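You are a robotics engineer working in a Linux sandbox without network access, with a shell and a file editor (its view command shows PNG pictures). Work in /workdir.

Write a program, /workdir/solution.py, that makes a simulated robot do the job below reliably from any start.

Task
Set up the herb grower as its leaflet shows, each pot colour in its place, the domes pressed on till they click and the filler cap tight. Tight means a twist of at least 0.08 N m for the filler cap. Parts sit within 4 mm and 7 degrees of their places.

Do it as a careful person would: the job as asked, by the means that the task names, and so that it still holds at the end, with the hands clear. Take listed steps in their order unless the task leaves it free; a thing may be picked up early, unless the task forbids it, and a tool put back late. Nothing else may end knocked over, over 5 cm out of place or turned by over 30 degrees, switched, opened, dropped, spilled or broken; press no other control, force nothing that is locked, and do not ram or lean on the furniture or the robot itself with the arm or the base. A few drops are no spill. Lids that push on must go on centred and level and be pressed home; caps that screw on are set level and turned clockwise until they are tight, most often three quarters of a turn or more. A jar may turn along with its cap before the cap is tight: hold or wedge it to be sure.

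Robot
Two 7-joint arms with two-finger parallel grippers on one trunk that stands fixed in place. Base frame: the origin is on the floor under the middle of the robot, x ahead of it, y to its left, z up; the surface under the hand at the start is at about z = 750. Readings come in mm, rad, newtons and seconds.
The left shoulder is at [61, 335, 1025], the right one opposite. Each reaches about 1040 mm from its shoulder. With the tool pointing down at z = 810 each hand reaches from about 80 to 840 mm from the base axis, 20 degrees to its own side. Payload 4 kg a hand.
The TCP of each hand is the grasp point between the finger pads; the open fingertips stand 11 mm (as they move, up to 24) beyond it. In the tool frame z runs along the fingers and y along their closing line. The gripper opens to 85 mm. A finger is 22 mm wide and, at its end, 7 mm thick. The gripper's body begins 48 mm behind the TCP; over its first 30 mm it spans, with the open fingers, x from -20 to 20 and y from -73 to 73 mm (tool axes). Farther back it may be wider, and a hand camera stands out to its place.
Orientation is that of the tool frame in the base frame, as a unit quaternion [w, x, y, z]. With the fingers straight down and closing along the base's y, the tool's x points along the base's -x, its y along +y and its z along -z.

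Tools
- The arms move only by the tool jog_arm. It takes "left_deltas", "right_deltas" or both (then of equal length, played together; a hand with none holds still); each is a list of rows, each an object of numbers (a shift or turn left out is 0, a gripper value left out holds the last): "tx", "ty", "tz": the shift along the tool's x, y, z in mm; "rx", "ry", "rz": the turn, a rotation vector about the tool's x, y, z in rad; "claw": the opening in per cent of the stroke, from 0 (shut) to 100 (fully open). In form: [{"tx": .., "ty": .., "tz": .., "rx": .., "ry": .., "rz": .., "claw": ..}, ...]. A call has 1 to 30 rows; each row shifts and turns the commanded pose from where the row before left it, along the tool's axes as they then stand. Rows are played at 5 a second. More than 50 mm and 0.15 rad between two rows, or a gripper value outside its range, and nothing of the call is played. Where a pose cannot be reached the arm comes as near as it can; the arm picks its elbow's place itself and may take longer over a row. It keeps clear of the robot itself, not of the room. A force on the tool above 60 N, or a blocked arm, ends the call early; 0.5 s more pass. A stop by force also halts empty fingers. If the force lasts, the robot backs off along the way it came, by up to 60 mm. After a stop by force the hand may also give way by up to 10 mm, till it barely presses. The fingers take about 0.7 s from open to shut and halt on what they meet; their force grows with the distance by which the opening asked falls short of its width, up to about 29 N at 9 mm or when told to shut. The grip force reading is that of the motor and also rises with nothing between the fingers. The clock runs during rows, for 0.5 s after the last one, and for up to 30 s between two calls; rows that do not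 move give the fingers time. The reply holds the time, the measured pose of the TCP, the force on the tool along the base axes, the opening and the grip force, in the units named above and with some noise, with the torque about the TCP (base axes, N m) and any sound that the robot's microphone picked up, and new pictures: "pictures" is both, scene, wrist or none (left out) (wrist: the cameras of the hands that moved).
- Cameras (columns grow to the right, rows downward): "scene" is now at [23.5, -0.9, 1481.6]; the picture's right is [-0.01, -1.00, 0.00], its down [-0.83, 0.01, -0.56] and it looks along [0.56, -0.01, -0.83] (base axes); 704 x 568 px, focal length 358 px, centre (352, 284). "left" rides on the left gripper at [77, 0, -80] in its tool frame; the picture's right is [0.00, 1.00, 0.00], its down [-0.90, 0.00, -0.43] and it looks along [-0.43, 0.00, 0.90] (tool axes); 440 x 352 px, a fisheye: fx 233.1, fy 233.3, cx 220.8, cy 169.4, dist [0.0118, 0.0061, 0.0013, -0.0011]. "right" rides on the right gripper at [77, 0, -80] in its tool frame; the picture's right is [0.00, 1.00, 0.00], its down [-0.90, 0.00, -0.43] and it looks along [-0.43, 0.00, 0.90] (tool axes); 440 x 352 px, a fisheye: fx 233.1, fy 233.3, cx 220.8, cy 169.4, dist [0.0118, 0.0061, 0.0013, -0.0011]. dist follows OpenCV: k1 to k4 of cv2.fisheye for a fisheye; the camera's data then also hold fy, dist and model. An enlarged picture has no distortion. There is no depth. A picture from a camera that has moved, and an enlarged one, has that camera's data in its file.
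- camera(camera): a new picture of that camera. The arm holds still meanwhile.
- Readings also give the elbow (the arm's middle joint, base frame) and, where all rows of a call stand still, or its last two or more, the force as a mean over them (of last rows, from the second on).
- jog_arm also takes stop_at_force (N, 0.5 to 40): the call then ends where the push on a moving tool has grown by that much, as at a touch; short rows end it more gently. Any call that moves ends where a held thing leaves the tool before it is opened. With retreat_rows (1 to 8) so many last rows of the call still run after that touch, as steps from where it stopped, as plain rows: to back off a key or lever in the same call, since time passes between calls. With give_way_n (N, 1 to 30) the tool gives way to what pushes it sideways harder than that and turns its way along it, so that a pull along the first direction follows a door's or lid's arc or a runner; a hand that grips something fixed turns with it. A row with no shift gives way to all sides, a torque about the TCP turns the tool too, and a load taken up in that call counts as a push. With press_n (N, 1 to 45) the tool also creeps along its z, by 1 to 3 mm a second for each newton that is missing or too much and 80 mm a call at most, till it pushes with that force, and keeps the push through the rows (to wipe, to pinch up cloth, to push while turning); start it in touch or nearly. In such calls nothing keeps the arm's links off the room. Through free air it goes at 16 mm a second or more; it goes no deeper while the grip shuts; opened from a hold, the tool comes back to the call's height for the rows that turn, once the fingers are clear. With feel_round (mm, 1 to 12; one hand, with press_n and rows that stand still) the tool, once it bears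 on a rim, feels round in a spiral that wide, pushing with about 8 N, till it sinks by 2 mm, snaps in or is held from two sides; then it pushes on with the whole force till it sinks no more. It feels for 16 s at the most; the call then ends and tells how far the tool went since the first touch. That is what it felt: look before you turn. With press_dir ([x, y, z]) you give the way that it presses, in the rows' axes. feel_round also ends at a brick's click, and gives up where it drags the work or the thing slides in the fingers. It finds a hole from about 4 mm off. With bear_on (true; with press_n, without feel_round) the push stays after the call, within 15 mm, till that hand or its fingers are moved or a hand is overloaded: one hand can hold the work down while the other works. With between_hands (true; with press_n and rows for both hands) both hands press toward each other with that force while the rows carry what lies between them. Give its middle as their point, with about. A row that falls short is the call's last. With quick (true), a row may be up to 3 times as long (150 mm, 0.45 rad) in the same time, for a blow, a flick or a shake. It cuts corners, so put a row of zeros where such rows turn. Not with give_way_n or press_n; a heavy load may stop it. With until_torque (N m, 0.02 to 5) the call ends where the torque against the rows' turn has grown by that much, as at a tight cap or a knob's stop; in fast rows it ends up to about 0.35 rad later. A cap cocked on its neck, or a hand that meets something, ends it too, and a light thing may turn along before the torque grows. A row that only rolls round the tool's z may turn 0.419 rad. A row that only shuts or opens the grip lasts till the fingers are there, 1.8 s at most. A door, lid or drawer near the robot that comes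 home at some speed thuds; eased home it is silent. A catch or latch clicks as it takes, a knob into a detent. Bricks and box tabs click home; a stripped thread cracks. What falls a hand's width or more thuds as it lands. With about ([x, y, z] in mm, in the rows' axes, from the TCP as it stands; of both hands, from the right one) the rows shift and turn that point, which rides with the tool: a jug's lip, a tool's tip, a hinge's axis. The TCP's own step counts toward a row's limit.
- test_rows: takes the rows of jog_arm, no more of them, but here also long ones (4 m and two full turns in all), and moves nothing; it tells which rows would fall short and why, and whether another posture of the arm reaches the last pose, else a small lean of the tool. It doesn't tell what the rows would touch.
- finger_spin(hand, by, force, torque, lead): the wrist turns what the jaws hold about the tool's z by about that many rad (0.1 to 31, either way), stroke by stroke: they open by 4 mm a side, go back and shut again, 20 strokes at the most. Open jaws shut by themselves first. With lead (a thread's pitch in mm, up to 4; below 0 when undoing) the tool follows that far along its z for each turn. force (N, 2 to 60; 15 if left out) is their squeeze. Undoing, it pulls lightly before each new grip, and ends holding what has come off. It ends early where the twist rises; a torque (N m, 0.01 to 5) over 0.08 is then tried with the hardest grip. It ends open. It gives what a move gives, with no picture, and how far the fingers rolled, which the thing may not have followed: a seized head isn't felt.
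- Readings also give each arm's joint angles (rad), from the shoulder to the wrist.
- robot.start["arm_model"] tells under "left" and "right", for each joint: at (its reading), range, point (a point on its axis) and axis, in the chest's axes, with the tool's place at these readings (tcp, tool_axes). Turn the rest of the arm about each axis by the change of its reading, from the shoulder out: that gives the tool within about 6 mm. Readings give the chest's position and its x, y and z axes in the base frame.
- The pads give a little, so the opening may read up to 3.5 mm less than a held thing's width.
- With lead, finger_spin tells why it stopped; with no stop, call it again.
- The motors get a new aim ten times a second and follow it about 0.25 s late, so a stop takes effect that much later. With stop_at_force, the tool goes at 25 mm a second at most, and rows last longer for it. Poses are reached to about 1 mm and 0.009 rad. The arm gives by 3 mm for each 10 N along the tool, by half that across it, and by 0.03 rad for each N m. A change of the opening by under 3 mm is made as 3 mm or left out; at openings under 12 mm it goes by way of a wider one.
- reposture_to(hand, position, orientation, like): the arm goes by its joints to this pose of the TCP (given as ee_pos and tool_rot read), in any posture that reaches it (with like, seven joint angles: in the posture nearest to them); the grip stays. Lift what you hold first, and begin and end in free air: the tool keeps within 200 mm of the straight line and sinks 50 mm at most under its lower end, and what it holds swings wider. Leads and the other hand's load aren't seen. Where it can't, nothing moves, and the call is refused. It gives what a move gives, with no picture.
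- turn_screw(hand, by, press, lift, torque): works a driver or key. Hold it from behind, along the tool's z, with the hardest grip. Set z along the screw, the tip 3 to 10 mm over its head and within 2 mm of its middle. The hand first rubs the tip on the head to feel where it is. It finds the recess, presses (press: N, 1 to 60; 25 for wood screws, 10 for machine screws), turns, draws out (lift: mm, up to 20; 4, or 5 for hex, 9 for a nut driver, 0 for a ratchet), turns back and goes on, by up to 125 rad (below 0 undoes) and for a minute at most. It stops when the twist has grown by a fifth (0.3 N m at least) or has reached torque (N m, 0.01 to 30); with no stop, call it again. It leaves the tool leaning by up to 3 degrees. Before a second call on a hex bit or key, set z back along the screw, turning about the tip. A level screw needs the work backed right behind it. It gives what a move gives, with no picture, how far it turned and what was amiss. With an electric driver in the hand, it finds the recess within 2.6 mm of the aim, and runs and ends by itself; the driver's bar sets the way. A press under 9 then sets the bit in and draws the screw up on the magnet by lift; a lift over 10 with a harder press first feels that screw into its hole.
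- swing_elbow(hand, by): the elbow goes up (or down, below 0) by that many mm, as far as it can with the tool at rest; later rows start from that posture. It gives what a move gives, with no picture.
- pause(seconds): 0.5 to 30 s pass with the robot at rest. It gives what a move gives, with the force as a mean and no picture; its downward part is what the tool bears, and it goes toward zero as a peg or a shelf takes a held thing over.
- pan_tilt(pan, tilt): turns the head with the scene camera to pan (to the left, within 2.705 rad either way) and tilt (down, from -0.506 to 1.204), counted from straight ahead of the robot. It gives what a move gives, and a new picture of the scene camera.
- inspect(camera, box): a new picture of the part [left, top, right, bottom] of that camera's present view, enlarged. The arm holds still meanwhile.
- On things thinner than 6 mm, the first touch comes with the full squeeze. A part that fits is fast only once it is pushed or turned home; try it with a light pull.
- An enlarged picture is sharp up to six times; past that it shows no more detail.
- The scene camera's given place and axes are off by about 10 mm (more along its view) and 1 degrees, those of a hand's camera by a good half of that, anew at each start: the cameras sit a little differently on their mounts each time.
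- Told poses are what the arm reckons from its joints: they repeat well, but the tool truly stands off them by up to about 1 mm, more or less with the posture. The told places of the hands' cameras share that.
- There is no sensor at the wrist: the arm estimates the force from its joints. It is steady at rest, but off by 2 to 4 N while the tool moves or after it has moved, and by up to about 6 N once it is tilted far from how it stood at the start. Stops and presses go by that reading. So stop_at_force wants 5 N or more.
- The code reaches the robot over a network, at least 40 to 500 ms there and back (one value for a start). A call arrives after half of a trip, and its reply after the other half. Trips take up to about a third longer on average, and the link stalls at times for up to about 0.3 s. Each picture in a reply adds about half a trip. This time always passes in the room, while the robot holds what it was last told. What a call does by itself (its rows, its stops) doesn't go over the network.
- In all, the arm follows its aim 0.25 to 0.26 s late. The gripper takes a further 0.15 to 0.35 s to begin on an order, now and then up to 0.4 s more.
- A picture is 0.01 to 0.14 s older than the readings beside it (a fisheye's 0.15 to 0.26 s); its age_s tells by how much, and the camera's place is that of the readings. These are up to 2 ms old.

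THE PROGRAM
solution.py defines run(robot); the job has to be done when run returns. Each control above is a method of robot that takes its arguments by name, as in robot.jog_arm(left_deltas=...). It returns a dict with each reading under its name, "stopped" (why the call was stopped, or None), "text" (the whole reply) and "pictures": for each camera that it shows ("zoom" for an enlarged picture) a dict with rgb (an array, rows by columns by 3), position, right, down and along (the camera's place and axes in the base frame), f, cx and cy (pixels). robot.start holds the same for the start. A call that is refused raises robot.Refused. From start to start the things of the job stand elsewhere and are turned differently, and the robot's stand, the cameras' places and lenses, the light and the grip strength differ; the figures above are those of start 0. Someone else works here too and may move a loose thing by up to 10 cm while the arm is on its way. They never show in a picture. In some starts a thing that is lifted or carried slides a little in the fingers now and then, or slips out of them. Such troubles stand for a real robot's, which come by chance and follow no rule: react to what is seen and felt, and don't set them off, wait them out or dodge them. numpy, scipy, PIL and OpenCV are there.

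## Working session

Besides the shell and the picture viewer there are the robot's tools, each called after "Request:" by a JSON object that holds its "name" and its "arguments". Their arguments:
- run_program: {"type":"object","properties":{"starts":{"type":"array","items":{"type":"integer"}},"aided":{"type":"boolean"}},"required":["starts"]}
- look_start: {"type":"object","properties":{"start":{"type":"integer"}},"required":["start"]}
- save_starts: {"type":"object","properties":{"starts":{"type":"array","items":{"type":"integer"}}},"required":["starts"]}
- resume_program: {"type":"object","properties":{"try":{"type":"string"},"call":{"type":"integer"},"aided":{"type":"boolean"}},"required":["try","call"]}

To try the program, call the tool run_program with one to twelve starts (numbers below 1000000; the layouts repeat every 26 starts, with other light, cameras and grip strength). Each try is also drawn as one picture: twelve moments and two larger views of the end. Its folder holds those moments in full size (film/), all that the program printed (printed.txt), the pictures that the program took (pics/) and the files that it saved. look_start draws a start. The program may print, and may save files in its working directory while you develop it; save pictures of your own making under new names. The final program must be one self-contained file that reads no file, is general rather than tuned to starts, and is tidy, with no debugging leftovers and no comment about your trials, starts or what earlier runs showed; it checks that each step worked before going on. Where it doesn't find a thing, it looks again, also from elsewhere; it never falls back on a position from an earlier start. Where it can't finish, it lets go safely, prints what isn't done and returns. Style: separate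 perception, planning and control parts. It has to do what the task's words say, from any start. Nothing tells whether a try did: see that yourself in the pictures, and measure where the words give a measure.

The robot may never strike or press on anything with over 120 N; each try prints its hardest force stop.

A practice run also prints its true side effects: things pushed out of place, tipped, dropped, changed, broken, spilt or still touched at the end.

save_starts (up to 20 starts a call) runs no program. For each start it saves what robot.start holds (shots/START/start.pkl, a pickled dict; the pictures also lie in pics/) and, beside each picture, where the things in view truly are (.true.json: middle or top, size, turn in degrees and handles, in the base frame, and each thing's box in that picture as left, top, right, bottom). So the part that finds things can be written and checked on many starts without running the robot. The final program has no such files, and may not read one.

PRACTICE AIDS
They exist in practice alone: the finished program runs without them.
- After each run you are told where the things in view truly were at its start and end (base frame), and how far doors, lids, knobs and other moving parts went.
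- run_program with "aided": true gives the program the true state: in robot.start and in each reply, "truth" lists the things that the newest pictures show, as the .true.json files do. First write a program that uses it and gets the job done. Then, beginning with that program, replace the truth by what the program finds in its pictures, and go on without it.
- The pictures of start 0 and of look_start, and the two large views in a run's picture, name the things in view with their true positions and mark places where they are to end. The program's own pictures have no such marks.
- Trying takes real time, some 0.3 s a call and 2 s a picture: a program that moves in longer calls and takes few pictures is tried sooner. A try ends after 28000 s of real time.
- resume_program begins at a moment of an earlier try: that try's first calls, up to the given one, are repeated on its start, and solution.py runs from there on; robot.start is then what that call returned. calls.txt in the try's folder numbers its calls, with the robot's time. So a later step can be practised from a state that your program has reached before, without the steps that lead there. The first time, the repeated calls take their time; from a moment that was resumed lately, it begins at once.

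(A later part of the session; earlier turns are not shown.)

View /workdir/tmp/m.png

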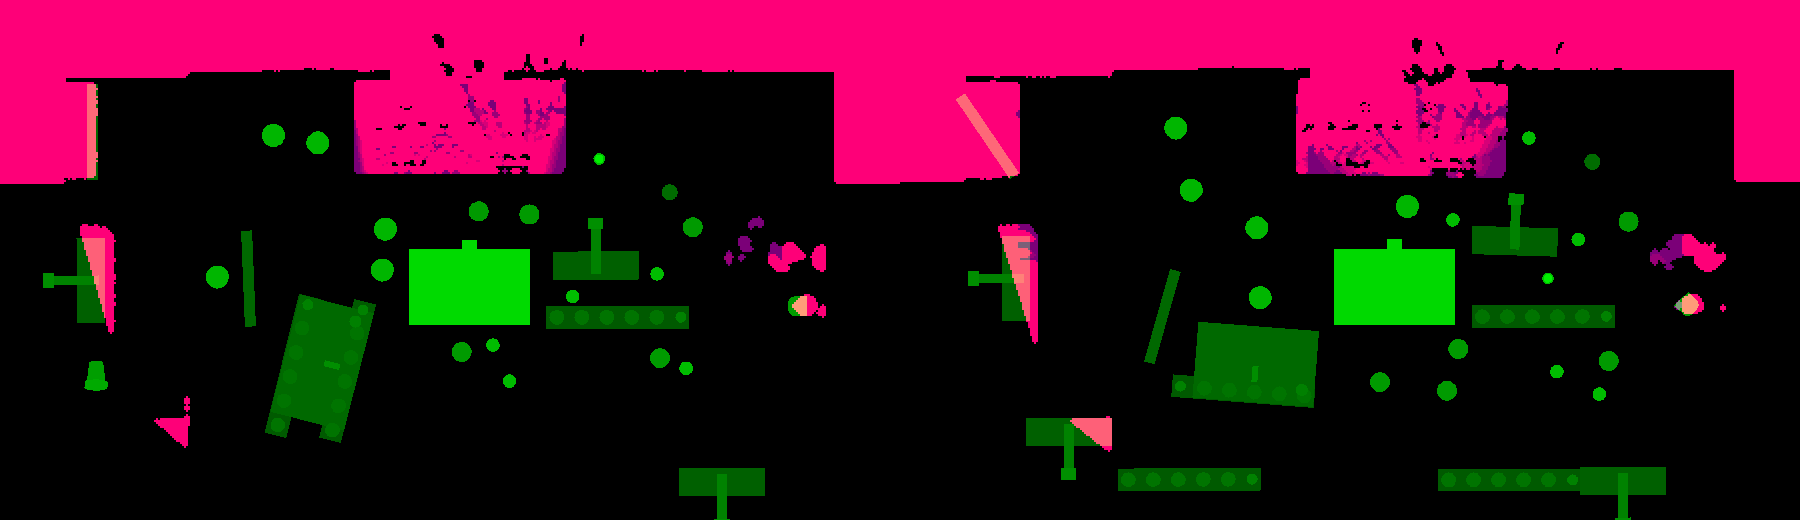

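```bash
cd /workdir && ls && ls dev runs && cat mk.sh && wc -l dev/p*.py dev/hooks.py && cat dev/p0*.py dev/p1*.py
```

```text
alltruth.py
col.py
dev
dev_v0
meas.py
meas2.py
mk.sh
mont.py
pics
runs
shots
solution.py
start0
t1.py
t2.py
t3.py
tmp
dev:
dims.py
e1.py
e2.py
e3.py
e4.py
hooks.py
lib0.py
load.py
p0_geometry.py
p1_kit.py
p2_perception.py
p3_planning.py
p4_control.py
p5_job.py
sub.py

runs:
002_start1
004_start0
005_start0
006_start1
006_start2
006_start3
006_start4
006_start5
006_start9
007_start0
008_start0
009_start0
009_start2
#!/bin/sh
# usage: mk.sh [final | extra.py]
cd /workdir
if [ "$1" = final ]; then cat dev/p[0-9]_*.py > solution.py; else cat dev/p[0-9]_*.py dev/hooks.py $1 > solution.py; fi
python3 -c "import ast;ast.parse(open('solution.py').read())" && wc -l solution.py
  118 dev/p0_geometry.py
  198 dev/p1_kit.py
  545 dev/p2_perception.py
  290 dev/p3_planning.py
  149 dev/p4_control.py
  249 dev/p5_job.py
  112 dev/hooks.py
 1661 total
"""Sets up the herb grower as its leaflet shows.

The parts of this file, in order: geometry, the kit, perception, planning, control, the job.
Lengths are in mm and angles in rad; the base frame has x ahead, y to the left and z up.
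"""
from functools import lru_cache

import cv2
import numpy as np
from scipy.spatial import ConvexHull
from scipy.spatial.transform import Rotation

# ======================================================================================
# Geometry
# ======================================================================================

X, Y, Z = np.eye(3)
DEG = np.pi / 180


def turn(vector):
    """The rotation matrix of a rotation vector."""
    return cv2.Rodrigues(np.asarray(vector, float))[0]


def turn_vector(matrix):
    return Rotation.from_matrix(matrix).as_rotvec()


def unit(vector):
    return vector / (np.linalg.norm(vector, axis=-1, keepdims=True) + 1e-12)


def length(vector):
    return float(np.linalg.norm(vector))


def wrap(angle):
    return (angle + np.pi) % (2 * np.pi) - np.pi


def ramp(value, low, high):
    """0 at `low`, 1 at `high` and beyond; `high` may be the smaller one."""
    return np.clip((value - low) / (high - low), 0, 1)


def bearing(vector):
    return float(np.arctan2(vector[1], vector[0]))


def angle_between(a, b):
    return float(np.arctan2(length(np.cross(a, b)), a @ b))


def turn_onto(a, b):
    """The least rotation that takes direction a to direction b."""
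    return turn(unit(np.cross(a, b)) * angle_between(a, b))


class Pose:
    """A rigid transform; `@` chains poses and calling it moves points."""

    def __init__(self, p=(0, 0, 0), R=np.eye(3)):
        self.p = np.array(p, float)
        self.R = np.array(R, float)

    def __matmul__(self, other):
        return Pose(self.R @ other.p + self.p, self.R @ other.R)

    def __call__(self, points):
        return np.asarray(points, float) @ self.R.T + self.p

    def inverse(self):
        return Pose(-self.R.T @ self.p, self.R.T)

    def shifted(self, by):
        return Pose(self.p + by, self.R)

    def moved(self, twist, pivot):
        """Shifted by twist[:3] and turned by twist[3:] about the point `pivot`."""
        R = turn(twist[3:])
        return Pose(R @ (self.p - pivot) + pivot + twist[:3], R @ self.R)


def flat_pose(x, y, z, yaw=0.0):
    return Pose((x, y, z), turn(Z * yaw))


def box(xs, ys, zs):
    """The corners of a box."""
    return np.array([(x, y, z) for x in xs for y in ys for z in zs], float)


def plate(xs, ys, z):
    return box(xs, ys, (z,))


def lathe(profile, at=(0, 0), sides=48):
    """The vertices of a round convex solid from its (radius, height) pairs."""
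    a = np.arange(sides) * 2 * np.pi / sides
    return np.vstack([np.c_[at[0] + r * np.cos(a), at[1] + r * np.sin(a), np.full(sides, float(z))]
                      for r, z in profile])


def faces(solid):
    """The planes (outward normal, offset) that bound a convex solid."""
    return np.unique(ConvexHull(solid).equations.round(5), axis=0)


def skin(solids, spacing):
    """Points all over the surface of some convex solids."""
    points = []
    for solid in solids:
        for corners in solid[ConvexHull(solid).simplices]:
            n = int(np.ceil(1.5 * np.linalg.norm(corners - np.roll(corners, 1, 0), axis=1).max() / spacing))
            points.append(np.array([(i, j, n - i - j) for i in range(n + 1) for j in range(n + 1 - i)]) @ corners / n)
    points = np.vstack(list(solids) + points)
    return points[np.unique(np.round(points / spacing), axis=0, return_index=True)[1]]


# ======================================================================================
# The kit: the shapes of its parts, and their places as the leaflet shows them
# ======================================================================================

TABLE = 750.0


class Grip:
    """Where a part may be held, in the part's own frame."""

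    def __init__(self, point, width, depth, axis=None, firm=True):
        self.point = np.array(point, float)     # midway between the pads
        self.width = width
        self.depth = depth                      # how far below the point the fingers reach
        self.axis = axis                        # the closing line; None for any line across a round part
        self.firm = firm                        # whether the part can be pushed home by it


class Kind:
    """A kind of part. Its frame has z up and the origin under the part as it stands when mounted."""

    def __init__(self, name, colour, solids, count=1, marks=None, holes=(), grips=(), rests=None,
                 is_round=False, shading=None, alike=()):
        self.name, self.colour, self.count = name, colour, count
        self.solids = solids                    # convex pieces that make up its body
        self.marks = marks or solids            # convex pieces whose outline shows in pictures
        self.holes = holes                      # pairs of the upper and lower edge of each hole
        self.grips = grips
        self.is_round = is_round
        self.shading = shading                  # +1 / -1: its marks are lighter / darker than what borders them
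        self.rests = rests or [np.eye(3)]       # the attitudes in which it can lie, the likeliest first
        self.points = np.vstack(solids)
        self.middle = (self.points.min(0) + self.points.max(0)) / 2
        self.size = float(np.ptp(self.points, axis=0).max())
        self.height = float(np.ptp(self.points[:, 2]))
        self.faces = [faces(solid) for solid in solids]
        self.skin = skin(solids, 8)
        if is_round:
            alike = [Z * yaw for yaw in np.arange(15, 360, 15) * DEG]
        self.symmetries = [Pose()] + [Pose().moved(np.r_[0, 0, 0, vector], self.middle) for vector in alike]


def lying(rise):
    """The attitude of a round part on its side, its top end raised by this angle."""
    return turn(Y * (np.pi / 2 - rise))


POT_SHOULDER, POT_STEP, POT_TOP, POT_FLOOR = 40.0, 43.0, 51.0, 2.5


def pot_kind(colour, count):
    solids = [lathe([(13, 0), (18, POT_SHOULDER)]), lathe([(22, POT_SHOULDER), (22, POT_TOP)])]
    return Kind(colour + ' pot', colour, solids, count, grips=[Grip((0, 0, 45.5), 44, 10.5)],
                rests=[np.eye(3), lying(12.7 * DEG), turn(Y * np.pi)], is_round=True)


POTS = {'green': pot_kind('green', 2), 'yellow': pot_kind('yellow', 2), 'purple': pot_kind('purple', 1)}
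PLUG = Kind('plug', 'brown', [lathe([(9.8, 0), (12.5, 54)])], 5, grips=[Grip((0, 0, 48), 24.5, 11)],
            rests=[np.eye(3), lying(2.9 * DEG)], is_round=True)
DOME = Kind('dome', 'clear', [lathe([(19, 0), (19, 24), (17.5, 29), (14, 33), (8, 36), (0, 37)])], 5,
            grips=[Grip((0, 0, 19), 38, 8.5)], rests=[np.eye(3), lying(0)], is_round=True)
CAP = Kind('filler cap', 'orange', [lathe([(15, 0), (15, 14)])], grips=[Grip((0, 0, 8), 30, 4.5)], is_round=True)
FLOAT_COLLAR = 50.0
FLOAT_HEAD = [lathe([(10.5, FLOAT_COLLAR), (10.5, 53.3)]), lathe([(7.5, 53.3), (7.5, 78), (5.5, 80)])]
FLOAT = Kind('level float', 'red', [lathe([(6, 0), (6, FLOAT_COLLAR)])] + FLOAT_HEAD, marks=FLOAT_HEAD,
             grips=[Grip((0, 0, 67), 15, 11)], rests=[np.eye(3), lying(5 * DEG)], is_round=True)
POLE_LENGTH = 190.0
POLE = Kind('lamp pole', 'grey', [box((-6, 6), (-10, 10), (0, POLE_LENGTH))], shading=+1, rests=[lying(0)],
            marks=[box((-6,), (-10, 10), (0, POLE_LENGTH))], alike=np.eye(3) * np.pi,
            grips=[Grip((0, 0, 150), 20, 5, Y), Grip((0, 0, 40), 20, 5, Y),
                   Grip((0, 0, 95), 20, 5, Y, firm=False)])
LAMP_SOCKET = 28.0
LAMP_BLOCKS = [((-111.5, -56.8), (-84.7, 84.7), (0, 8)), ((-99.5, -10.3), (-8.8, 8.8), (8, 25)),
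               ((-10.3, 10.3), (-14.2, 14.2), (2, 31.8))]
LAMP = Kind('lamp', 'grey', [box(*block) for block in LAMP_BLOCKS], shading=+1,
            marks=[plate(xs, ys, zs[1]) for xs, ys, zs in LAMP_BLOCKS],
            grips=[Grip((0, 0, 20), 28.4, 13, Y), Grip((-66, 0, 18), 17.6, 8.5, Y, firm=False),
                   Grip((-84, 30, 4), 54.7, 3, X, firm=False), Grip((-84, -30, 4), 54.7, 3, X, firm=False)])

# The deck's frame is the tank's but for its height: x runs to the back, where the socket is, and y to the left.
DECK_LIP, DECK_TOP, NECK_TOP = 8.0, 12.5, 24.0
POT_PLACES = [('green', (34.5, 75)), ('purple', (34.5, 0)), ('yellow', (34.5, -75)),
              ('yellow', (-32, 40)), ('green', (-32, -40))]
FLOAT_PLACE, CAP_PLACE = (-44, 96), (-44, -96)
DECK_HOLES = [(18.2, place) for _, place in POT_PLACES] + [(6.8, FLOAT_PLACE)]
DECK_PLATE = box((-75, 75), (-120, 120), (DECK_LIP, DECK_TOP))
DECK = Kind('pot deck', 'dark', [DECK_PLATE, box((-71, 71), (-116, 116), (0, DECK_LIP)),
                                 box((-35, -5), (-5, 5), (DECK_TOP, 31)),
                                 lathe([(11, DECK_TOP), (11, NECK_TOP)], CAP_PLACE)], shading=-1,
            marks=[DECK_PLATE], grips=[Grip((-20, 0, 23), 10, 8.5, Y)],
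            holes=[(lathe([(r, DECK_TOP)], at), lathe([(r, DECK_LIP)], at)) for r, at in DECK_HOLES])
TANK_RIM, SOCKET_X, SOCKET_FLOOR = 69.5, 84.7, 26.0
TANK = Kind('tank', 'grey', [box((-75, 75), (-120, 120), (0, TANK_RIM)), box((75, 94), (-13.6, 13.6), (0, TANK_RIM))],
            marks=[plate((-75, 75), (-120, 120), TANK_RIM), plate((75.4, 94), (-13.6, 13.6), TANK_RIM)], shading=+1,
            holes=[(plate((-71.5, 71.5), (-116.5, 116.5), TANK_RIM),) * 2,
                   (plate((SOCKET_X - 6.4, SOCKET_X + 6.4), (-10.3, 10.3), TANK_RIM),) * 2])
RACK_PLATE = 5.0
RACK = Kind('rack', 'dark', [box((-21.5, 21.5), (-142, 142), (0, RACK_PLATE))] +
            [lathe([(14, RACK_PLATE), (14, 18)], (0, y), 12) for y in (122, 72, 22, -28, -78)] +
            [lathe([(10, RACK_PLATE), (10, 25)], (0, -126), 12)],
            marks=[box((-21.5, 21.5), (-142, 142), (0, RACK_PLATE))], shading=-1)

KINDS = [RACK, DECK, LAMP, POLE, *POTS.values(), PLUG, CAP, FLOAT, DOME]


class Thing:
    """One part, where it is believed to be."""

    def __init__(self, kind, pose, score=1.0):
        self.kind, self.pose, self.score = kind, pose, score

    @property
    def middle(self):
        return self.pose(self.kind.middle)

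    @property
    def upright(self):
        return self.pose.R[2, 2] > 0.95

    @property
    def bottom(self):
        return self.pose(self.kind.points)[:, 2].min()

    @property
    def top(self):
        return self.pose(self.kind.points)[:, 2].max()

    def solids(self):
        return [self.pose(solid) for solid in self.kind.solids]

    def depth_of(self, points):
        """How deep each point lies inside this part; below zero outside it."""
        local = self.pose.inverse()(points)
        return np.max([-(local @ planes[:, :3].T + planes[:, 3]).max(-1) for planes in self.kind.faces], axis=0)

    def hides(self, eye, points):
        """Which points lie behind this part as seen from `eye`."""
        hidden = np.zeros(len(points), bool)
        inverse = self.pose.inverse()
        eye, rays = inverse(eye), (points - eye) @ self.pose.R
        for planes in self.kind.faces:
            outside, rate = planes[:, :3] @ eye + planes[:, 3] - 0.3, rays @ planes[:, :3].T
            crossing = -outside / np.where(rate == 0, 1e-9, rate)
            enters, leaves = np.where(rate < 0, crossing, 0).max(1), np.where(rate >= 0, crossing, 0.995).min(1)
            hidden |= enters < leaves
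        return hidden


def resting(kind, attitude, yaw, xy, floor):
    """The pose of a part that rests on a level floor with its middle over xy."""
    R = turn(Z * yaw) @ attitude
    middle = R @ kind.middle
    return Pose((xy[0] - middle[0], xy[1] - middle[1], floor - (kind.points @ R[2]).min()), R)


class Seat:
    """Where a part is to go: its pose on the thing that carries it, and how it goes in."""

    def __init__(self, kind, carrier, offset, entry=0.0, drop=0.0, push=0.0):
        self.kind, self.carrier, self.offset = kind, carrier, offset
        self.entry = entry                      # how far above its seat the part can first touch the carrier
        self.drop = drop                        # from how far above its seat it may be left to slide home
        self.push = push                        # the force that it is pressed home with

    @property
    def pose(self):
        return self.carrier.pose @ self.offset if self.carrier else self.offset


# ---- The hand, in the tool frame -------------------------------------------------------

STROKE = 85.0
CAMERA = Pose((77, 0, -80), np.array([[0, -0.9032, -0.4293], [1, 0, 0], [0, -0.4293, 0.9032]]))
HAND_BODY = [lathe([(36, -76), (46, -135), (47, -310)], sides=16), box((-64, -35), (-22, 22), (-128, -68)),
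             box((35, 104), (-17, 17), (-114, -72)), box((35, 84), (-50, 50), (-168, -122))]


def tip_reach(gap):
    """How far the fingertips stand beyond the TCP at this opening; they swing on links."""
    return float(np.sqrt(57.15 ** 2 - (gap / 2 - 5.2) ** 2) - 32.8)


def finger_solids(gap, tip=None):
    half, tip = gap / 2, tip_reach(gap) if tip is None else tip
    finger = np.vstack([plate((-11, 11), (half, half + 7), tip), plate((-11, 11), (half, half + 13), tip - 36)])
    link = np.vstack([plate((-14, 14), (half, half + 16), tip - 36), plate((-20, 20), (half - 4, half + 31), tip - 50),
                      plate((-20, 20), (0, max(half + 31, 50)), -78)])
    return [finger, finger * (1, -1, 1), link, link * (1, -1, 1), box((-20, 20), (-38, 38), (-78, -48))]


@lru_cache(maxsize=None)
def hand_skin(gap, width):
    """Points on the hand, its body padded, its fingers this far apart and as far out as when they hold that width."""
    solids = finger_solids(gap, tip_reach(width))
    body = [solid + 7 * np.sign(solid - solid.mean(0)) for solid in HAND_BODY]
    return np.vstack([skin(solids[:2], 4), skin(solids[2:], 9), skin(body, 14)])
```

```bash
cd /workdir && cat dev/p2*.py
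```

```text
# ======================================================================================
# Perception
# ======================================================================================

def disc(radius):
    size = 2 * max(1, int(round(radius))) + 1
    return cv2.getStructuringElement(cv2.MORPH_ELLIPSE, (size, size))


def log_colour(rgb):
    """Brightness, red over green and blue over green, as logarithms."""
    value = np.log(cv2.GaussianBlur(rgb.astype(np.float32), (0, 0), 0.8) + 6)
    return np.stack([value.mean(-1), value[..., 0] - value[..., 1], value[..., 2] - value[..., 1]], -1)


def wood_colour(rgb):
    """The log colour of the table top in a wide picture: the reference for that camera's colours."""
    colour = log_colour(rgb).reshape(-1, 3)
    light, red, blue = colour.T
    return np.median(colour[(light > 4.2) & (abs(red - 0.07) < 0.15) & (blue > -0.6) & (blue < -0.13)], axis=0)


def fill(mask, pixels, value=1):
    """Paints the convex hull of some pixels."""
    hull = cv2.convexHull(np.round(np.clip(pixels, -1e4, 1e4) * 16).astype(np.int32))
    cv2.fillConvexPoly(mask, hull, value, cv2.LINE_8, 4)


def sample(image, pixels):
    pixels = pixels.astype(np.float32)
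    return cv2.remap(image, pixels[..., 0], pixels[..., 1], cv2.INTER_LINEAR, borderMode=cv2.BORDER_REPLICATE)


class Camera:
    """What has been learnt about one camera: its colour cast and how it sits off its told place."""

    def __init__(self, name, rgb):
        self.name = name
        self.wood = wood_colour(rgb)
        self.mount = np.zeros(6)


class View:
    """A picture without distortion, with the place that it was taken from."""

    def __init__(self, picture, camera, fingers):
        u, _, v = np.linalg.svd(np.array([picture['right'], picture['down'], picture['along']]).T)
        self.told = Pose(picture['position'], u @ v)
        self.camera = camera
        self.f = picture['f']
        self.centre = np.array([picture['cx'], picture['cy']]) - 0.5
        self.rgb = cv2.GaussianBlur(picture['rgb'].astype(np.float32), (0, 0), 0.6)
        self.colour = log_colour(picture['rgb']) - camera.wood
        self.shape = self.rgb.shape[:2]
        self.fingers = fingers                  # solids of the hand that stand in the view
        self._likeness = {}

    @property
    def blind(self):
        return self.cover(self.fingers, self.f / 90)

    def eye(self, mount=None):
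        mount = self.camera.mount if mount is None else mount
        return self.told @ Pose(mount[:3], turn(mount[3:]))

    def project(self, points, mount=None):
        local = self.eye(mount).inverse()(points)
        return local[..., :2] / np.maximum(local[..., 2:], 5) * self.f + self.centre

    def unproject(self, pixel, z):
        eye = self.eye()
        ray = eye.R @ np.r_[(np.asarray(pixel) - self.centre) / self.f, 1]
        return eye.p + ray * (z - eye.p[2]) / min(ray[2], -1e-3)

    def scale(self, point):
        """Pixels per mm at a point."""
        return self.f / max(20.0, self.eye().inverse()(point)[2])

    @property
    def table_scale(self):
        return self.scale(self.unproject(np.array(self.shape[::-1]) / 2, TABLE + 25))

    def holds(self, pixels, margin=0):
        return np.all((pixels >= margin) & (pixels <= np.array(self.shape[::-1]) - 1 - margin), axis=-1)

    def cover(self, solids, grow=0):
        """The mask of the pixels that some solids cover."""
        mask = np.zeros(self.shape, np.uint8)
        for solid in solids:
            fill(mask, self.project(solid))
        return (cv2.dilate(mask, disc(grow)) if grow else mask) > 0

    def shows(self, points, covers=()):
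        """Which points are in the picture, behind neither the fingers nor any of some things."""
        eye, pixels = self.eye(), self.project(points)
        shown = self.holds(pixels, 4) & (eye.inverse()(points)[:, 2] > 20)
        shown[shown] = ~self.blind[tuple(np.round(pixels[shown]).astype(int).T[::-1])]
        for cover in covers:
            rays = unit(points[shown] - eye.p)
            if np.any(np.linalg.norm(np.cross(rays, cover.middle - eye.p), axis=1) < 0.8 * cover.kind.size):
                shown[shown] = ~cover.hides(eye.p, points[shown])
        return shown

    def likeness(self, colour):
        """For each pixel, from 0 to 1, how much it looks like this colour."""
        if colour not in self._likeness:
            self._likeness[colour] = self._compute_likeness(colour).astype(np.float32)
        return self._likeness[colour]

    def _compute_likeness(self, colour):
        light, red, blue = np.moveaxis(self.colour, -1, 0)
        plain = ramp(red, 0.1, 0.05) * ramp(red, -0.3, -0.2) * ramp(blue, 0.55, 0.42)
        if colour == 'green':
            return ramp(red, -0.18, -0.32) * ramp(blue, 0.35, 0.2)
        if colour == 'yellow':
            return ramp(blue, -0.2, -0.4) * ramp(red, -0.15, -0.05) * ramp(red, 0.42, 0.3)
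        if colour == 'purple':
            return ramp(blue, 0.45, 0.65) * ramp(red, 0.02, 0.14)
        if colour == 'orange':
            return ramp(red, 0.28, 0.42) * ramp(blue + 0.4 * red, 0.02, -0.1)
        if colour == 'red':
            return ramp(red, 0.35, 0.6) * ramp(blue + 0.4 * red, -0.05, 0.1) * ramp(blue, 0.55, 0.4)
        if colour == 'brown':
            peat = (ramp(red, 0.04, 0.09) * ramp(red, 0.45, 0.33) * ramp(light, -0.05, -0.25)
                    * ramp(blue, -0.42, -0.28) * ramp(blue, 0.3, 0.18))
            sprout = np.maximum(ramp(red + blue, -0.08, -0.16), ramp(light, -0.6, -0.75) * ramp(blue, 0.1, 0.05))
            near_peat = cv2.dilate(cv2.erode(peat, disc(1)), disc(7 * self.table_scale))
            return np.maximum(peat, sprout * ramp(red, 0.14, 0.1) * near_peat)
        if colour == 'dark':
            return plain * ramp(blue, 0.08, 0.16) * ramp(light, -0.25, -0.45)
        if colour == 'grey':
            return plain * ramp(blue, 0.11, 0.18) * ramp(light, -0.5, -0.3)
        if colour == 'wood':
            return ramp(red, -0.13, -0.08) * ramp(red, 0.4, 0.3) * ramp(blue, -0.3, -0.2) * ramp(blue, 0.13, 0.08)
        return plain * ramp(light, -0.7, -0.45) * ramp(self._narrow(blue), 0.04, 0.12)

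    def _narrow(self, channel):
        """What stands out of a channel over no more than a dome's width: not glare, nor large grey things."""
        radius = 26 * self.table_scale
        step = max(1, int(radius / 8))
        small = cv2.resize(np.maximum(channel, -0.02), None, fx=1 / step, fy=1 / step, interpolation=cv2.INTER_AREA)
        broad = cv2.morphologyEx(small, cv2.MORPH_OPEN, disc(radius / step))
        return channel - cv2.resize(broad, self.shape[::-1])


# ---- Fitting a shape to the edges in pictures ----------------------------------------------

def contour(view, pose, solid, spacing=4.0):
    """Points of a convex solid along its outline in a view, with the outward directions in the picture."""
    pixels = view.project(pose(solid))
    order = cv2.convexHull(pixels.astype(np.float32), returnPoints=False)[:, 0]
    start, end = order, np.roll(order, -1)
    sides = pixels[end] - pixels[start]
    lengths = np.linalg.norm(sides, axis=1) + 1e-9
    ends = np.cumsum(lengths)
    along = np.linspace(0, ends[-1], int(np.clip(ends[-1] / spacing, 16, 240)), endpoint=False)
    side = np.searchsorted(ends, along, 'right')
    share = 1 - (ends[side] - along) / lengths[side]
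    points = solid[start[side]] + share[:, None] * (solid[end[side]] - solid[start[side]])
    normals = unit(sides[side][:, ::-1] * (1, -1))
    normals *= np.sign(np.sum(normals * (view.project(pose(points)) - pixels[order].mean(0)), axis=1))[:, None]
    return points, normals


def depth_inside(pixels, corners):
    """How many pixels deep some pixels lie inside the convex hull of the corners."""
    hull = cv2.convexHull(corners.astype(np.float32))
    return np.array([cv2.pointPolygonTest(hull, (float(u), float(v)), True) for u, v in pixels])


def outline(view, kind, pose):
    """The points of a part that make edges from a view's standpoint, with their outward directions."""
    found = []
    for index, mark in enumerate(kind.marks):
        points, normals = contour(view, pose, mark)
        pixels = view.project(pose(points))
        flat = np.ptp(mark[:, 2]) == 0
        covers = kind.solids[index + 1:len(kind.marks)] if flat else kind.marks[:index] + kind.marks[index + 1:]
        keep = np.ones(len(points), bool)
        for cover in covers:
            keep &= depth_inside(pixels, view.project(pose(cover))) < -1
        found.append((points[keep], normals[keep]))
    for upper, lower in kind.holes:
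        for edge, other in [(upper, lower)] if upper is lower else [(upper, lower), (lower, upper)]:
            points, normals = contour(view, pose, edge)
            keep = depth_inside(view.project(pose(points)), view.project(pose(other))) > -0.05
            found.append((points[keep], -normals[keep]))
    return [np.vstack(column) for column in zip(*found)]


def share_shown(view, thing, covers=()):
    """The share of a part's outline that is in sight in a view."""
    if view.eye().inverse()(thing.middle)[2] < 30 or not view.holds(view.project(thing.middle), -300):
        return 0.0
    return view.shows(thing.pose(outline(view, thing.kind, thing.pose)[0]), covers).mean()


class Edges:
    """The edges found in one view near where a part's outline is expected."""

    def __init__(self, view, kind, pose, covers, reach):
        self.view = view
        points, normals = outline(view, kind, pose)
        shown = view.shows(pose(points), covers)
        points, normals = points[shown], normals[shown]
        self.expected = len(points)
        if not self.expected:
            self.points, self.normals, self.pixels = points, normals, normals
            return
        pixels = view.project(pose(points))
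        span = int(np.ceil(2 * reach))
        steps = np.arange(-span - 5, span + 6) / 2
        lines = pixels[:, None] + normals[:, None] * steps[None, :, None]
        slope = np.gradient(sample(view.rgb, lines), 0.5, axis=1)
        if kind.shading:
            strength = np.maximum(0, -kind.shading * slope[..., 2 if kind.shading > 0 else 1])
            weight = np.ones_like(strength)
        else:
            strength = np.linalg.norm(slope, axis=-1) / np.sqrt(3)
            like = sample(view.likeness(kind.colour), lines)
            weight = (0.1 + np.roll(like, 4, axis=1)) * (1 - 0.8 * np.roll(like, -4, axis=1))
        peak = (strength >= np.roll(strength, 1, axis=1)) & (strength >= np.roll(strength, -1, axis=1))
        merit = (np.sqrt(strength) * weight * peak * np.exp(-0.5 * (steps / reach) ** 2))[:, 5:-5]
        rows, best = np.arange(len(points)), merit.argmax(1) + 5
        before, at, after = (strength[rows, best + shift] for shift in (-1, 0, 1))
        offset = steps[best] + 0.25 * (before - after) / np.minimum(before - 2 * at + after, -1e-6)
        keep = (merit.max(1) > 0) & (at > 2.0)
        self.points, self.normals = points[keep], normals[keep]
        self.pixels = (pixels + normals * offset[:, None])[keep]

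    def misses(self, pose, mount=None):
        """How far, in pixels, the outline at this pose lies off the found edges."""
        return np.sum((self.view.project(pose(self.points), mount) - self.pixels) * self.normals, axis=1)


def robust_solve(misses, start, sigma, tolerance):
    """The parameters that best remove the misses, disregarding outliers, held near zero by their sigmas."""
    x = start.copy()
    for _ in range(4):
        now = misses(x)
        slopes = np.array([(misses(x + step) - now) / 0.01 for step in np.diag(sigma * 0.01)]).T
        weighted = slopes.T * (0.5 / (1 + (now / tolerance) ** 2) ** 2)
        x -= sigma * np.linalg.solve(weighted @ slopes + np.eye(len(x)), weighted @ now + x / sigma)
    return x


def agreement(edges, pose):
    """The share of the expected outline that has an edge right on it."""
    hits = sum(np.sum(abs(e.misses(pose)) < max(1.0, 0.35 * e.view.scale(pose.p))) for e in edges)
    return hits / max(20, sum(e.expected for e in edges))


def fit(views, thing, sigma, reach=5.0, axes=np.eye(3), pivot=None, covers=()):
    """The pose at which a part's outline lies on the edges in some views, and how well it does.

    `sigma` tells how far the part may be off along and about the axes; `covers` are things that may hide it.
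    """
    sigma = np.maximum(np.array(sigma, float), 1e-5)
    pivot = thing.middle if pivot is None else pivot

    def posed(x):
        return thing.pose.moved(np.r_[axes @ x[:3], axes @ x[3:]], pivot)

    x = np.zeros(6)
    for share in (1, 0.6, 0.3, 0.15, 0.1):
        reaches = [max(2.0, share * reach * view.scale(thing.middle)) for view in views]
        edges = [Edges(view, thing.kind, posed(x), covers, r) for view, r in zip(views, reaches)]
        x = robust_solve(lambda x: np.concatenate([e.misses(posed(x)) for e in edges]), x, sigma, max(reaches) / 2.5)
    return posed(x), agreement(edges, posed(x))


def fit_resting(views, thing, reach=5.0, covers=(), height=0.0):
    """Fits a part that can only slide and turn on its support."""
    spins = 0 if thing.kind.is_round and abs(thing.pose.R[2, 2]) > 0.9 else 0.1
    return fit(views, thing, (reach, reach, height, 0, 0, spins), reach, covers=covers)


# ---- Finding parts by colour and silhouette ------------------------------------------------

class Finder:
    """Matches the silhouettes of one kind of part to the patches of its colour in one view."""

    def __init__(self, view, kind, floor, covers):
        self.view, self.kind, self.floor = view, kind, floor
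        scale = view.table_scale
        self.shrink = min(1.0, (100 if kind.size > 100 else 36) / (kind.size * scale))
        self.scale = scale * self.shrink
        self.border = int(kind.size * self.scale) + 8
        like = view.likeness(kind.colour)
        if kind.size < 100:
            like = cv2.morphologyEx(like, cv2.MORPH_CLOSE, disc(2.5 * scale))
        self.like = self._shrunk(like, 0)
        self.known = self._shrunk((~(view.blind | view.cover(covers, 2))).astype(np.float32), 0)
        self.like *= self.known

    def _shrunk(self, image, outside):
        small = cv2.resize(image, None, fx=self.shrink, fy=self.shrink, interpolation=cv2.INTER_AREA)
        return cv2.copyMakeBorder(small, *[self.border] * 4, cv2.BORDER_CONSTANT, value=outside)

    def _project(self, points):
        return (self.view.project(points) + 0.5) * self.shrink - 0.5 + self.border

    def _unproject(self, pixel, z):
        return self.view.unproject((pixel - self.border + 0.5) / self.shrink - 0.5, z)

    def _silhouette(self, pose):
        """The part's mask, and the pixel at which that mask begins."""
        marks = [self._project(pose(mark)) for mark in self.kind.marks]
        corner = np.floor(np.vstack(marks).min(0)).astype(int) - 5
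        size = np.minimum(np.ceil(np.vstack(marks).max(0)).astype(int) + 6 - corner, 400)
        mask = np.zeros(size[::-1], np.uint8)
        for mark in marks:
            fill(mask, mark - corner)
        for upper, _ in self.kind.holes:
            fill(mask, self._project(pose(upper)) - corner, 0)
        return mask, corner

    def _match(self, pose, reach):
        """Slides the silhouette by up to `reach` pixels; gives the best score and the pose there."""
        mask, corner = self._silhouette(pose)
        low = np.maximum(corner - reach, 0)
        high = np.minimum(corner + mask.shape[::-1] + reach, self.like.shape[::-1])
        if np.any(high - low < mask.shape[::-1]) or not mask.any():
            return 0.0, pose
        window = np.s_[low[1]:high[1], low[0]:high[0]]
        like, unknown = self.like[window], 1 - self.known[window]
        inner = mask.astype(np.float32)
        ring = cv2.dilate(inner, disc(4)) - inner
        scores = (cv2.matchTemplate(like + 0.5 * unknown, inner / inner.sum(), cv2.TM_CCORR)
                  - cv2.matchTemplate(like + 0.1 * unknown, ring / ring.sum(), cv2.TM_CCORR))
        _, score, _, at = cv2.minMaxLoc(scores)
        middle = pose(np.vstack(self.kind.marks).mean(0))
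        return score, pose.shifted(self._unproject(self._project(middle) + low + at - corner, middle[2]) - middle)

    def _candidates(self, pixel, attitude):
        steps = 1 if self.kind.is_round and abs(attitude[2, 2]) > 0.9 else 24 if self.kind.is_round else 90
        for yaw in np.arange(steps) * 2 * np.pi / steps:
            pose = resting(self.kind, attitude, yaw, (0, 0), self.floor)
            middle = pose(np.vstack(self.kind.marks).mean(0))
            yield pose.shifted(self._unproject(pixel, middle[2]) - middle)

    def _best(self, pixel, reach):
        best = (0.0, None)
        for rank, attitude in enumerate(self.kind.rests):
            _, pose = max((self._match(pose, reach) for pose in self._candidates(pixel, attitude)), key=lambda m: m[0])
            score, pose = self._match(pose, 3)
            best = max(best, (score - 0.03 * bool(rank), pose), key=lambda m: m[0])
            if best[0] > 0.85:
                break
        return best

    def find(self):
        """The parts of this kind that the view shows."""
        things = []
        count, labels, stats, _ = cv2.connectedComponentsWithStats((self.like > 0.5).astype(np.uint8))
        for label in range(1, count):
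            for _ in range(3):
                pixels = np.argwhere((labels == label) & (self.like > 0.5))[:, ::-1]
                if len(pixels) < 20:
                    break
                area = self._silhouette(next(self._candidates(pixels.mean(0), self.kind.rests[0])))[0].sum()
                if not 0.3 < len(pixels) / max(area, 1) < 5:
                    break
                reach = int(max(5, np.ptp(pixels, axis=0).max() * (0.2 if len(pixels) < 1.3 * area else 0.5)))
                score, pose = self._best(pixels.mean(0), reach)
                if score < 0.45:
                    break
                things.append(Thing(self.kind, pose, score))
                used = np.zeros(self.like.shape, np.uint8)
                for mark in self.kind.marks:
                    fill(used, self._project(pose(mark)))
                used = cv2.dilate(used, disc(1)) > 0
                self.like[used], self.known[used] = 0, 0
        return things


def colour_match(view, thing, covers):
    """How much more a part's silhouette has of the part's colour than the ring around it."""
    inner = view.cover([thing.pose(mark) for mark in thing.kind.marks])
    inner &= ~view.cover([thing.pose(upper) for upper, _ in thing.kind.holes])
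    ring = view.cover(thing.solids(), 6 * view.scale(thing.middle)) & ~view.cover(thing.solids(), 1)
    clear = ~view.blind & ~view.cover([solid for cover in covers for solid in cover.solids()])
    like = view.likeness(thing.kind.colour)
    inside, around = (like[mask & clear].sum() / max(10, np.sum(mask & clear)) for mask in (inner, ring))
    return inside - 0.7 * around


# ---- The tank, and the cameras' mounts as measured on it --------------------------------------

def find_tank(view, near, reach):
    """The tank within `reach` of a place, by the thin light line of its rim; None if it doesn't show."""
    cell, rim = 1.5, TABLE + TANK_RIM
    steps = np.arange(-reach - 150, reach + 150, cell)
    xs, ys = np.meshgrid(near[0] + steps, near[1] + steps)
    pixels = view.project(np.stack([xs, ys, np.full_like(xs, rim)], -1))
    light = sample(np.log(view.rgb[..., 2] + 6), pixels)
    line = ramp(cv2.morphologyEx(light, cv2.MORPH_TOPHAT, disc(4)), 0.02, 0.12) * view.holds(pixels)
    line = cv2.GaussianBlur((line * sample(view.likeness('grey'), pixels)).astype(np.float32), (0, 0), 1.2)
    best = (0.2, None)
    for yaw in np.arange(-30, 31, 1.5) * DEG:
        template = np.zeros((200, 200), np.float32)
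        corners = flat_pose(0, 0, 0, yaw)(plate((-73.2, 73.2), (-118.2, 118.2), 0))[[0, 1, 3, 2], :2] / cell + 100
        cv2.polylines(template, [np.round(corners).astype(np.int32)], True, 1.0)
        _, score, _, at = cv2.minMaxLoc(cv2.matchTemplate(line, template / template.sum(), cv2.TM_CCORR))
        if score > best[0]:
            best = (score, Thing(TANK, flat_pose(xs[0, at[0] + 100], ys[at[1] + 100, 0], TABLE, yaw), score))
    return best[1]


def calibrate(views, tank):
    """Solves for the tank's pose and for the mounts of the cameras of some views; tells how many views counted."""
    edges = []
    for view in views:
        seen = find_tank(view, tank.middle, 40)
        if seen:
            pose, quality = fit([view], seen, (5, 5, 10, 0.015, 0.015, 0.02), 5.0)
            if quality > 0.5:
                edges.append(Edges(view, TANK, pose, (), 2.0))
    cameras = list({e.view.camera.name: e.view.camera for e in edges}.values())
    sigma = np.r_[30, 30, 0.3, 0.05, np.tile([5, 5, 5, 0.012, 0.012, 0.012], len(cameras))]

    def posed(x):
        return tank.pose.moved(np.r_[x[:3], 0, 0, x[3]], tank.pose.p)

    def misses(x):
        return np.concatenate([e.misses(posed(x), x[4:].reshape(-1, 6)[cameras.index(e.view.camera)]) for e in edges])

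    if edges:
        x = np.zeros(len(sigma))
        for tolerance in (100, 10, 3, 1):
            x = robust_solve(misses, x, sigma, tolerance)
        tank.pose = posed(x)
        for camera, mount in zip(cameras, x[4:].reshape(-1, 6)):
            camera.mount = mount
    return [e.view for e in edges]


# ---- What is on the table ------------------------------------------------------------------

CELL, MAP_CORNER, MAP_SHAPE = 2.0, np.array([100.0, -900.0]), (520, 900)
TALLEST = 330.0                                 # the height taken for what no view sees past


def overlap(a, b):
    """Whether two things would have to share the same room."""
    if RACK in (a.kind, b.kind) and a.kind is not b.kind:
        return False
    if length(a.middle - b.middle) > 0.7 * (a.kind.size + b.kind.size):
        return False
    return any(other.depth_of(np.vstack([thing.pose(thing.kind.skin)] + [s.mean(0) for s in thing.solids()])).max() > 2.2
               for thing, other in ((a, b), (b, a)))


def paint(things, grow=0):
    """A map of the table with the height of some things."""
    heights = np.full(MAP_SHAPE, TABLE, np.float32)
    solids = [solid for thing in things for solid in thing.solids()]
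    for solid in sorted(solids, key=lambda solid: solid[:, 2].max()):
        fill(heights, (solid[:, :2] - MAP_CORNER)[:, ::-1] / CELL, float(solid[:, 2].max()))
    return cv2.dilate(heights, disc(grow / CELL)) if grow else heights


class Bench:
    """What is known of the table: the grower so far, the loose parts, and the heights of all else."""

    def __init__(self, tank):
        self.tank = tank
        self.built = [tank]
        self.loose = []
        self.clutter = np.full(MAP_SHAPE, TABLE, np.float32)

    def things(self, but=None):
        return [thing for thing in self.built + self.loose if thing is not but]

    def parts(self, kind):
        """The loose parts of a kind; of more sightings than the kit has parts, the surest ones."""
        left = kind.count - sum(thing.kind is kind for thing in self.built)
        return sorted((thing for thing in self.loose if thing.kind is kind), key=lambda thing: -thing.score)[:left]

    def floor(self, thing):
        """The height of what a thing stands on."""
        for rack in self.parts(RACK):
            if thing.kind.is_round and rack.depth_of(np.r_[thing.middle[:2], TABLE + RACK_PLATE / 2]) > 0:
                return TABLE + RACK_PLATE
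        return TABLE

    def _judge(self, views, thing):
        """Fits a thing anew to the views that show it well, and scores it; None if there are none."""
        views = [view for view in views if share_shown(view, thing, self.built) > 0.7]
        if not views:
            return None
        thing = Thing(thing.kind, thing.pose.shifted(Z * (self.floor(thing) - thing.bottom)))
        thing.pose, edges = fit_resting(views, thing, 5.0, self.built)
        colour = np.mean([colour_match(view, thing, self.built) for view in views])
        thing.score = (edges + colour) / 2 - 0.06 * (abs(thing.pose.R[2] - thing.kind.rests[0][2]).max() > 0.3)
        return thing

    def _recheck(self, views, thing):
        """A known thing as some views show it now; a glimpse at the border only tells that it is still there."""
        seen = self._judge(views, thing)
        central = any(view.holds(view.project(thing.middle), 0.2 * view.shape[0]) for view in views)
        return seen if seen and (central or seen.score < 0.4) else thing

    def notice(self, views):
        """Brings the loose things up to date with what some views show."""
        covers = [solid for thing in self.built for solid in thing.solids()]
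        for kind in KINDS:
            if sum(thing.kind is kind for thing in self.built) == kind.count:
                continue
            sightings = [self._recheck(views, thing) for thing in self.loose if thing.kind is kind]
            for view in views:
                for thing in Finder(view, kind, TABLE, covers).find():
                    if not any(other.score > 0.7 and length(thing.middle - other.middle) < 8 for other in sightings):
                        sightings += filter(None, [self._judge(views, thing)])
            others = [thing for thing in self.loose if thing.kind is not kind]
            self.loose = []
            for thing in sorted(others + sightings, key=lambda thing: -thing.score):
                if thing.score > 0.5 and not any(overlap(thing, other) for other in self.things()):
                    self.loose.append(thing)
        self.clutter[paint(self.sure_things(), 12) > TABLE] = TABLE

    def sure_things(self):
        return self.built + [thing for kind in KINDS for thing in self.parts(kind)]

    def carve(self, views):
        """Maps the unknown things: they stand where no view sees the table, as high as no view sees past them."""
        known = [solid for thing in self.sure_things() for solid in thing.solids()]
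        cells = np.stack(np.meshgrid(*(np.arange(1, n, 2) for n in MAP_SHAPE), indexing='ij'), -1) * CELL + MAP_CORNER
        heights, seen = np.full(cells.shape[:2], TALLEST, np.float32), np.zeros(cells.shape[:2], bool)
        for view in views:
            other = ~((view.likeness('wood') > 0.4) | view.cover(known, 5))
            other = cv2.morphologyEx(other.astype(np.uint8), cv2.MORPH_OPEN, disc(2)).astype(np.float32)
            blind = view.blind.astype(np.float32)
            for height in (0, 160, 200, 240, 280):
                pixels = view.project(np.dstack([cells, np.full(heights.shape, TABLE + max(height, 4))]))
                shown = view.holds(pixels) & (sample(blind, pixels) < 0.5)
                heights[shown & (sample(other, pixels) < 0.5) & (heights > height)] = height
                seen |= shown & (height == 0)
        table = np.zeros(heights.shape, np.uint8)
        fill(table, np.argwhere(cv2.erode((heights == 0).astype(np.uint8), disc(4)))[:, ::-1])
        heights[~(seen & (table > 0)) & (cells[..., 0] < self.tank.middle[0] + 200)] = 0
        heights = cv2.morphologyEx(heights, cv2.MORPH_OPEN, disc(1))
        self.clutter = TABLE + cv2.resize(heights, MAP_SHAPE[::-1], interpolation=cv2.INTER_NEAREST)
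```

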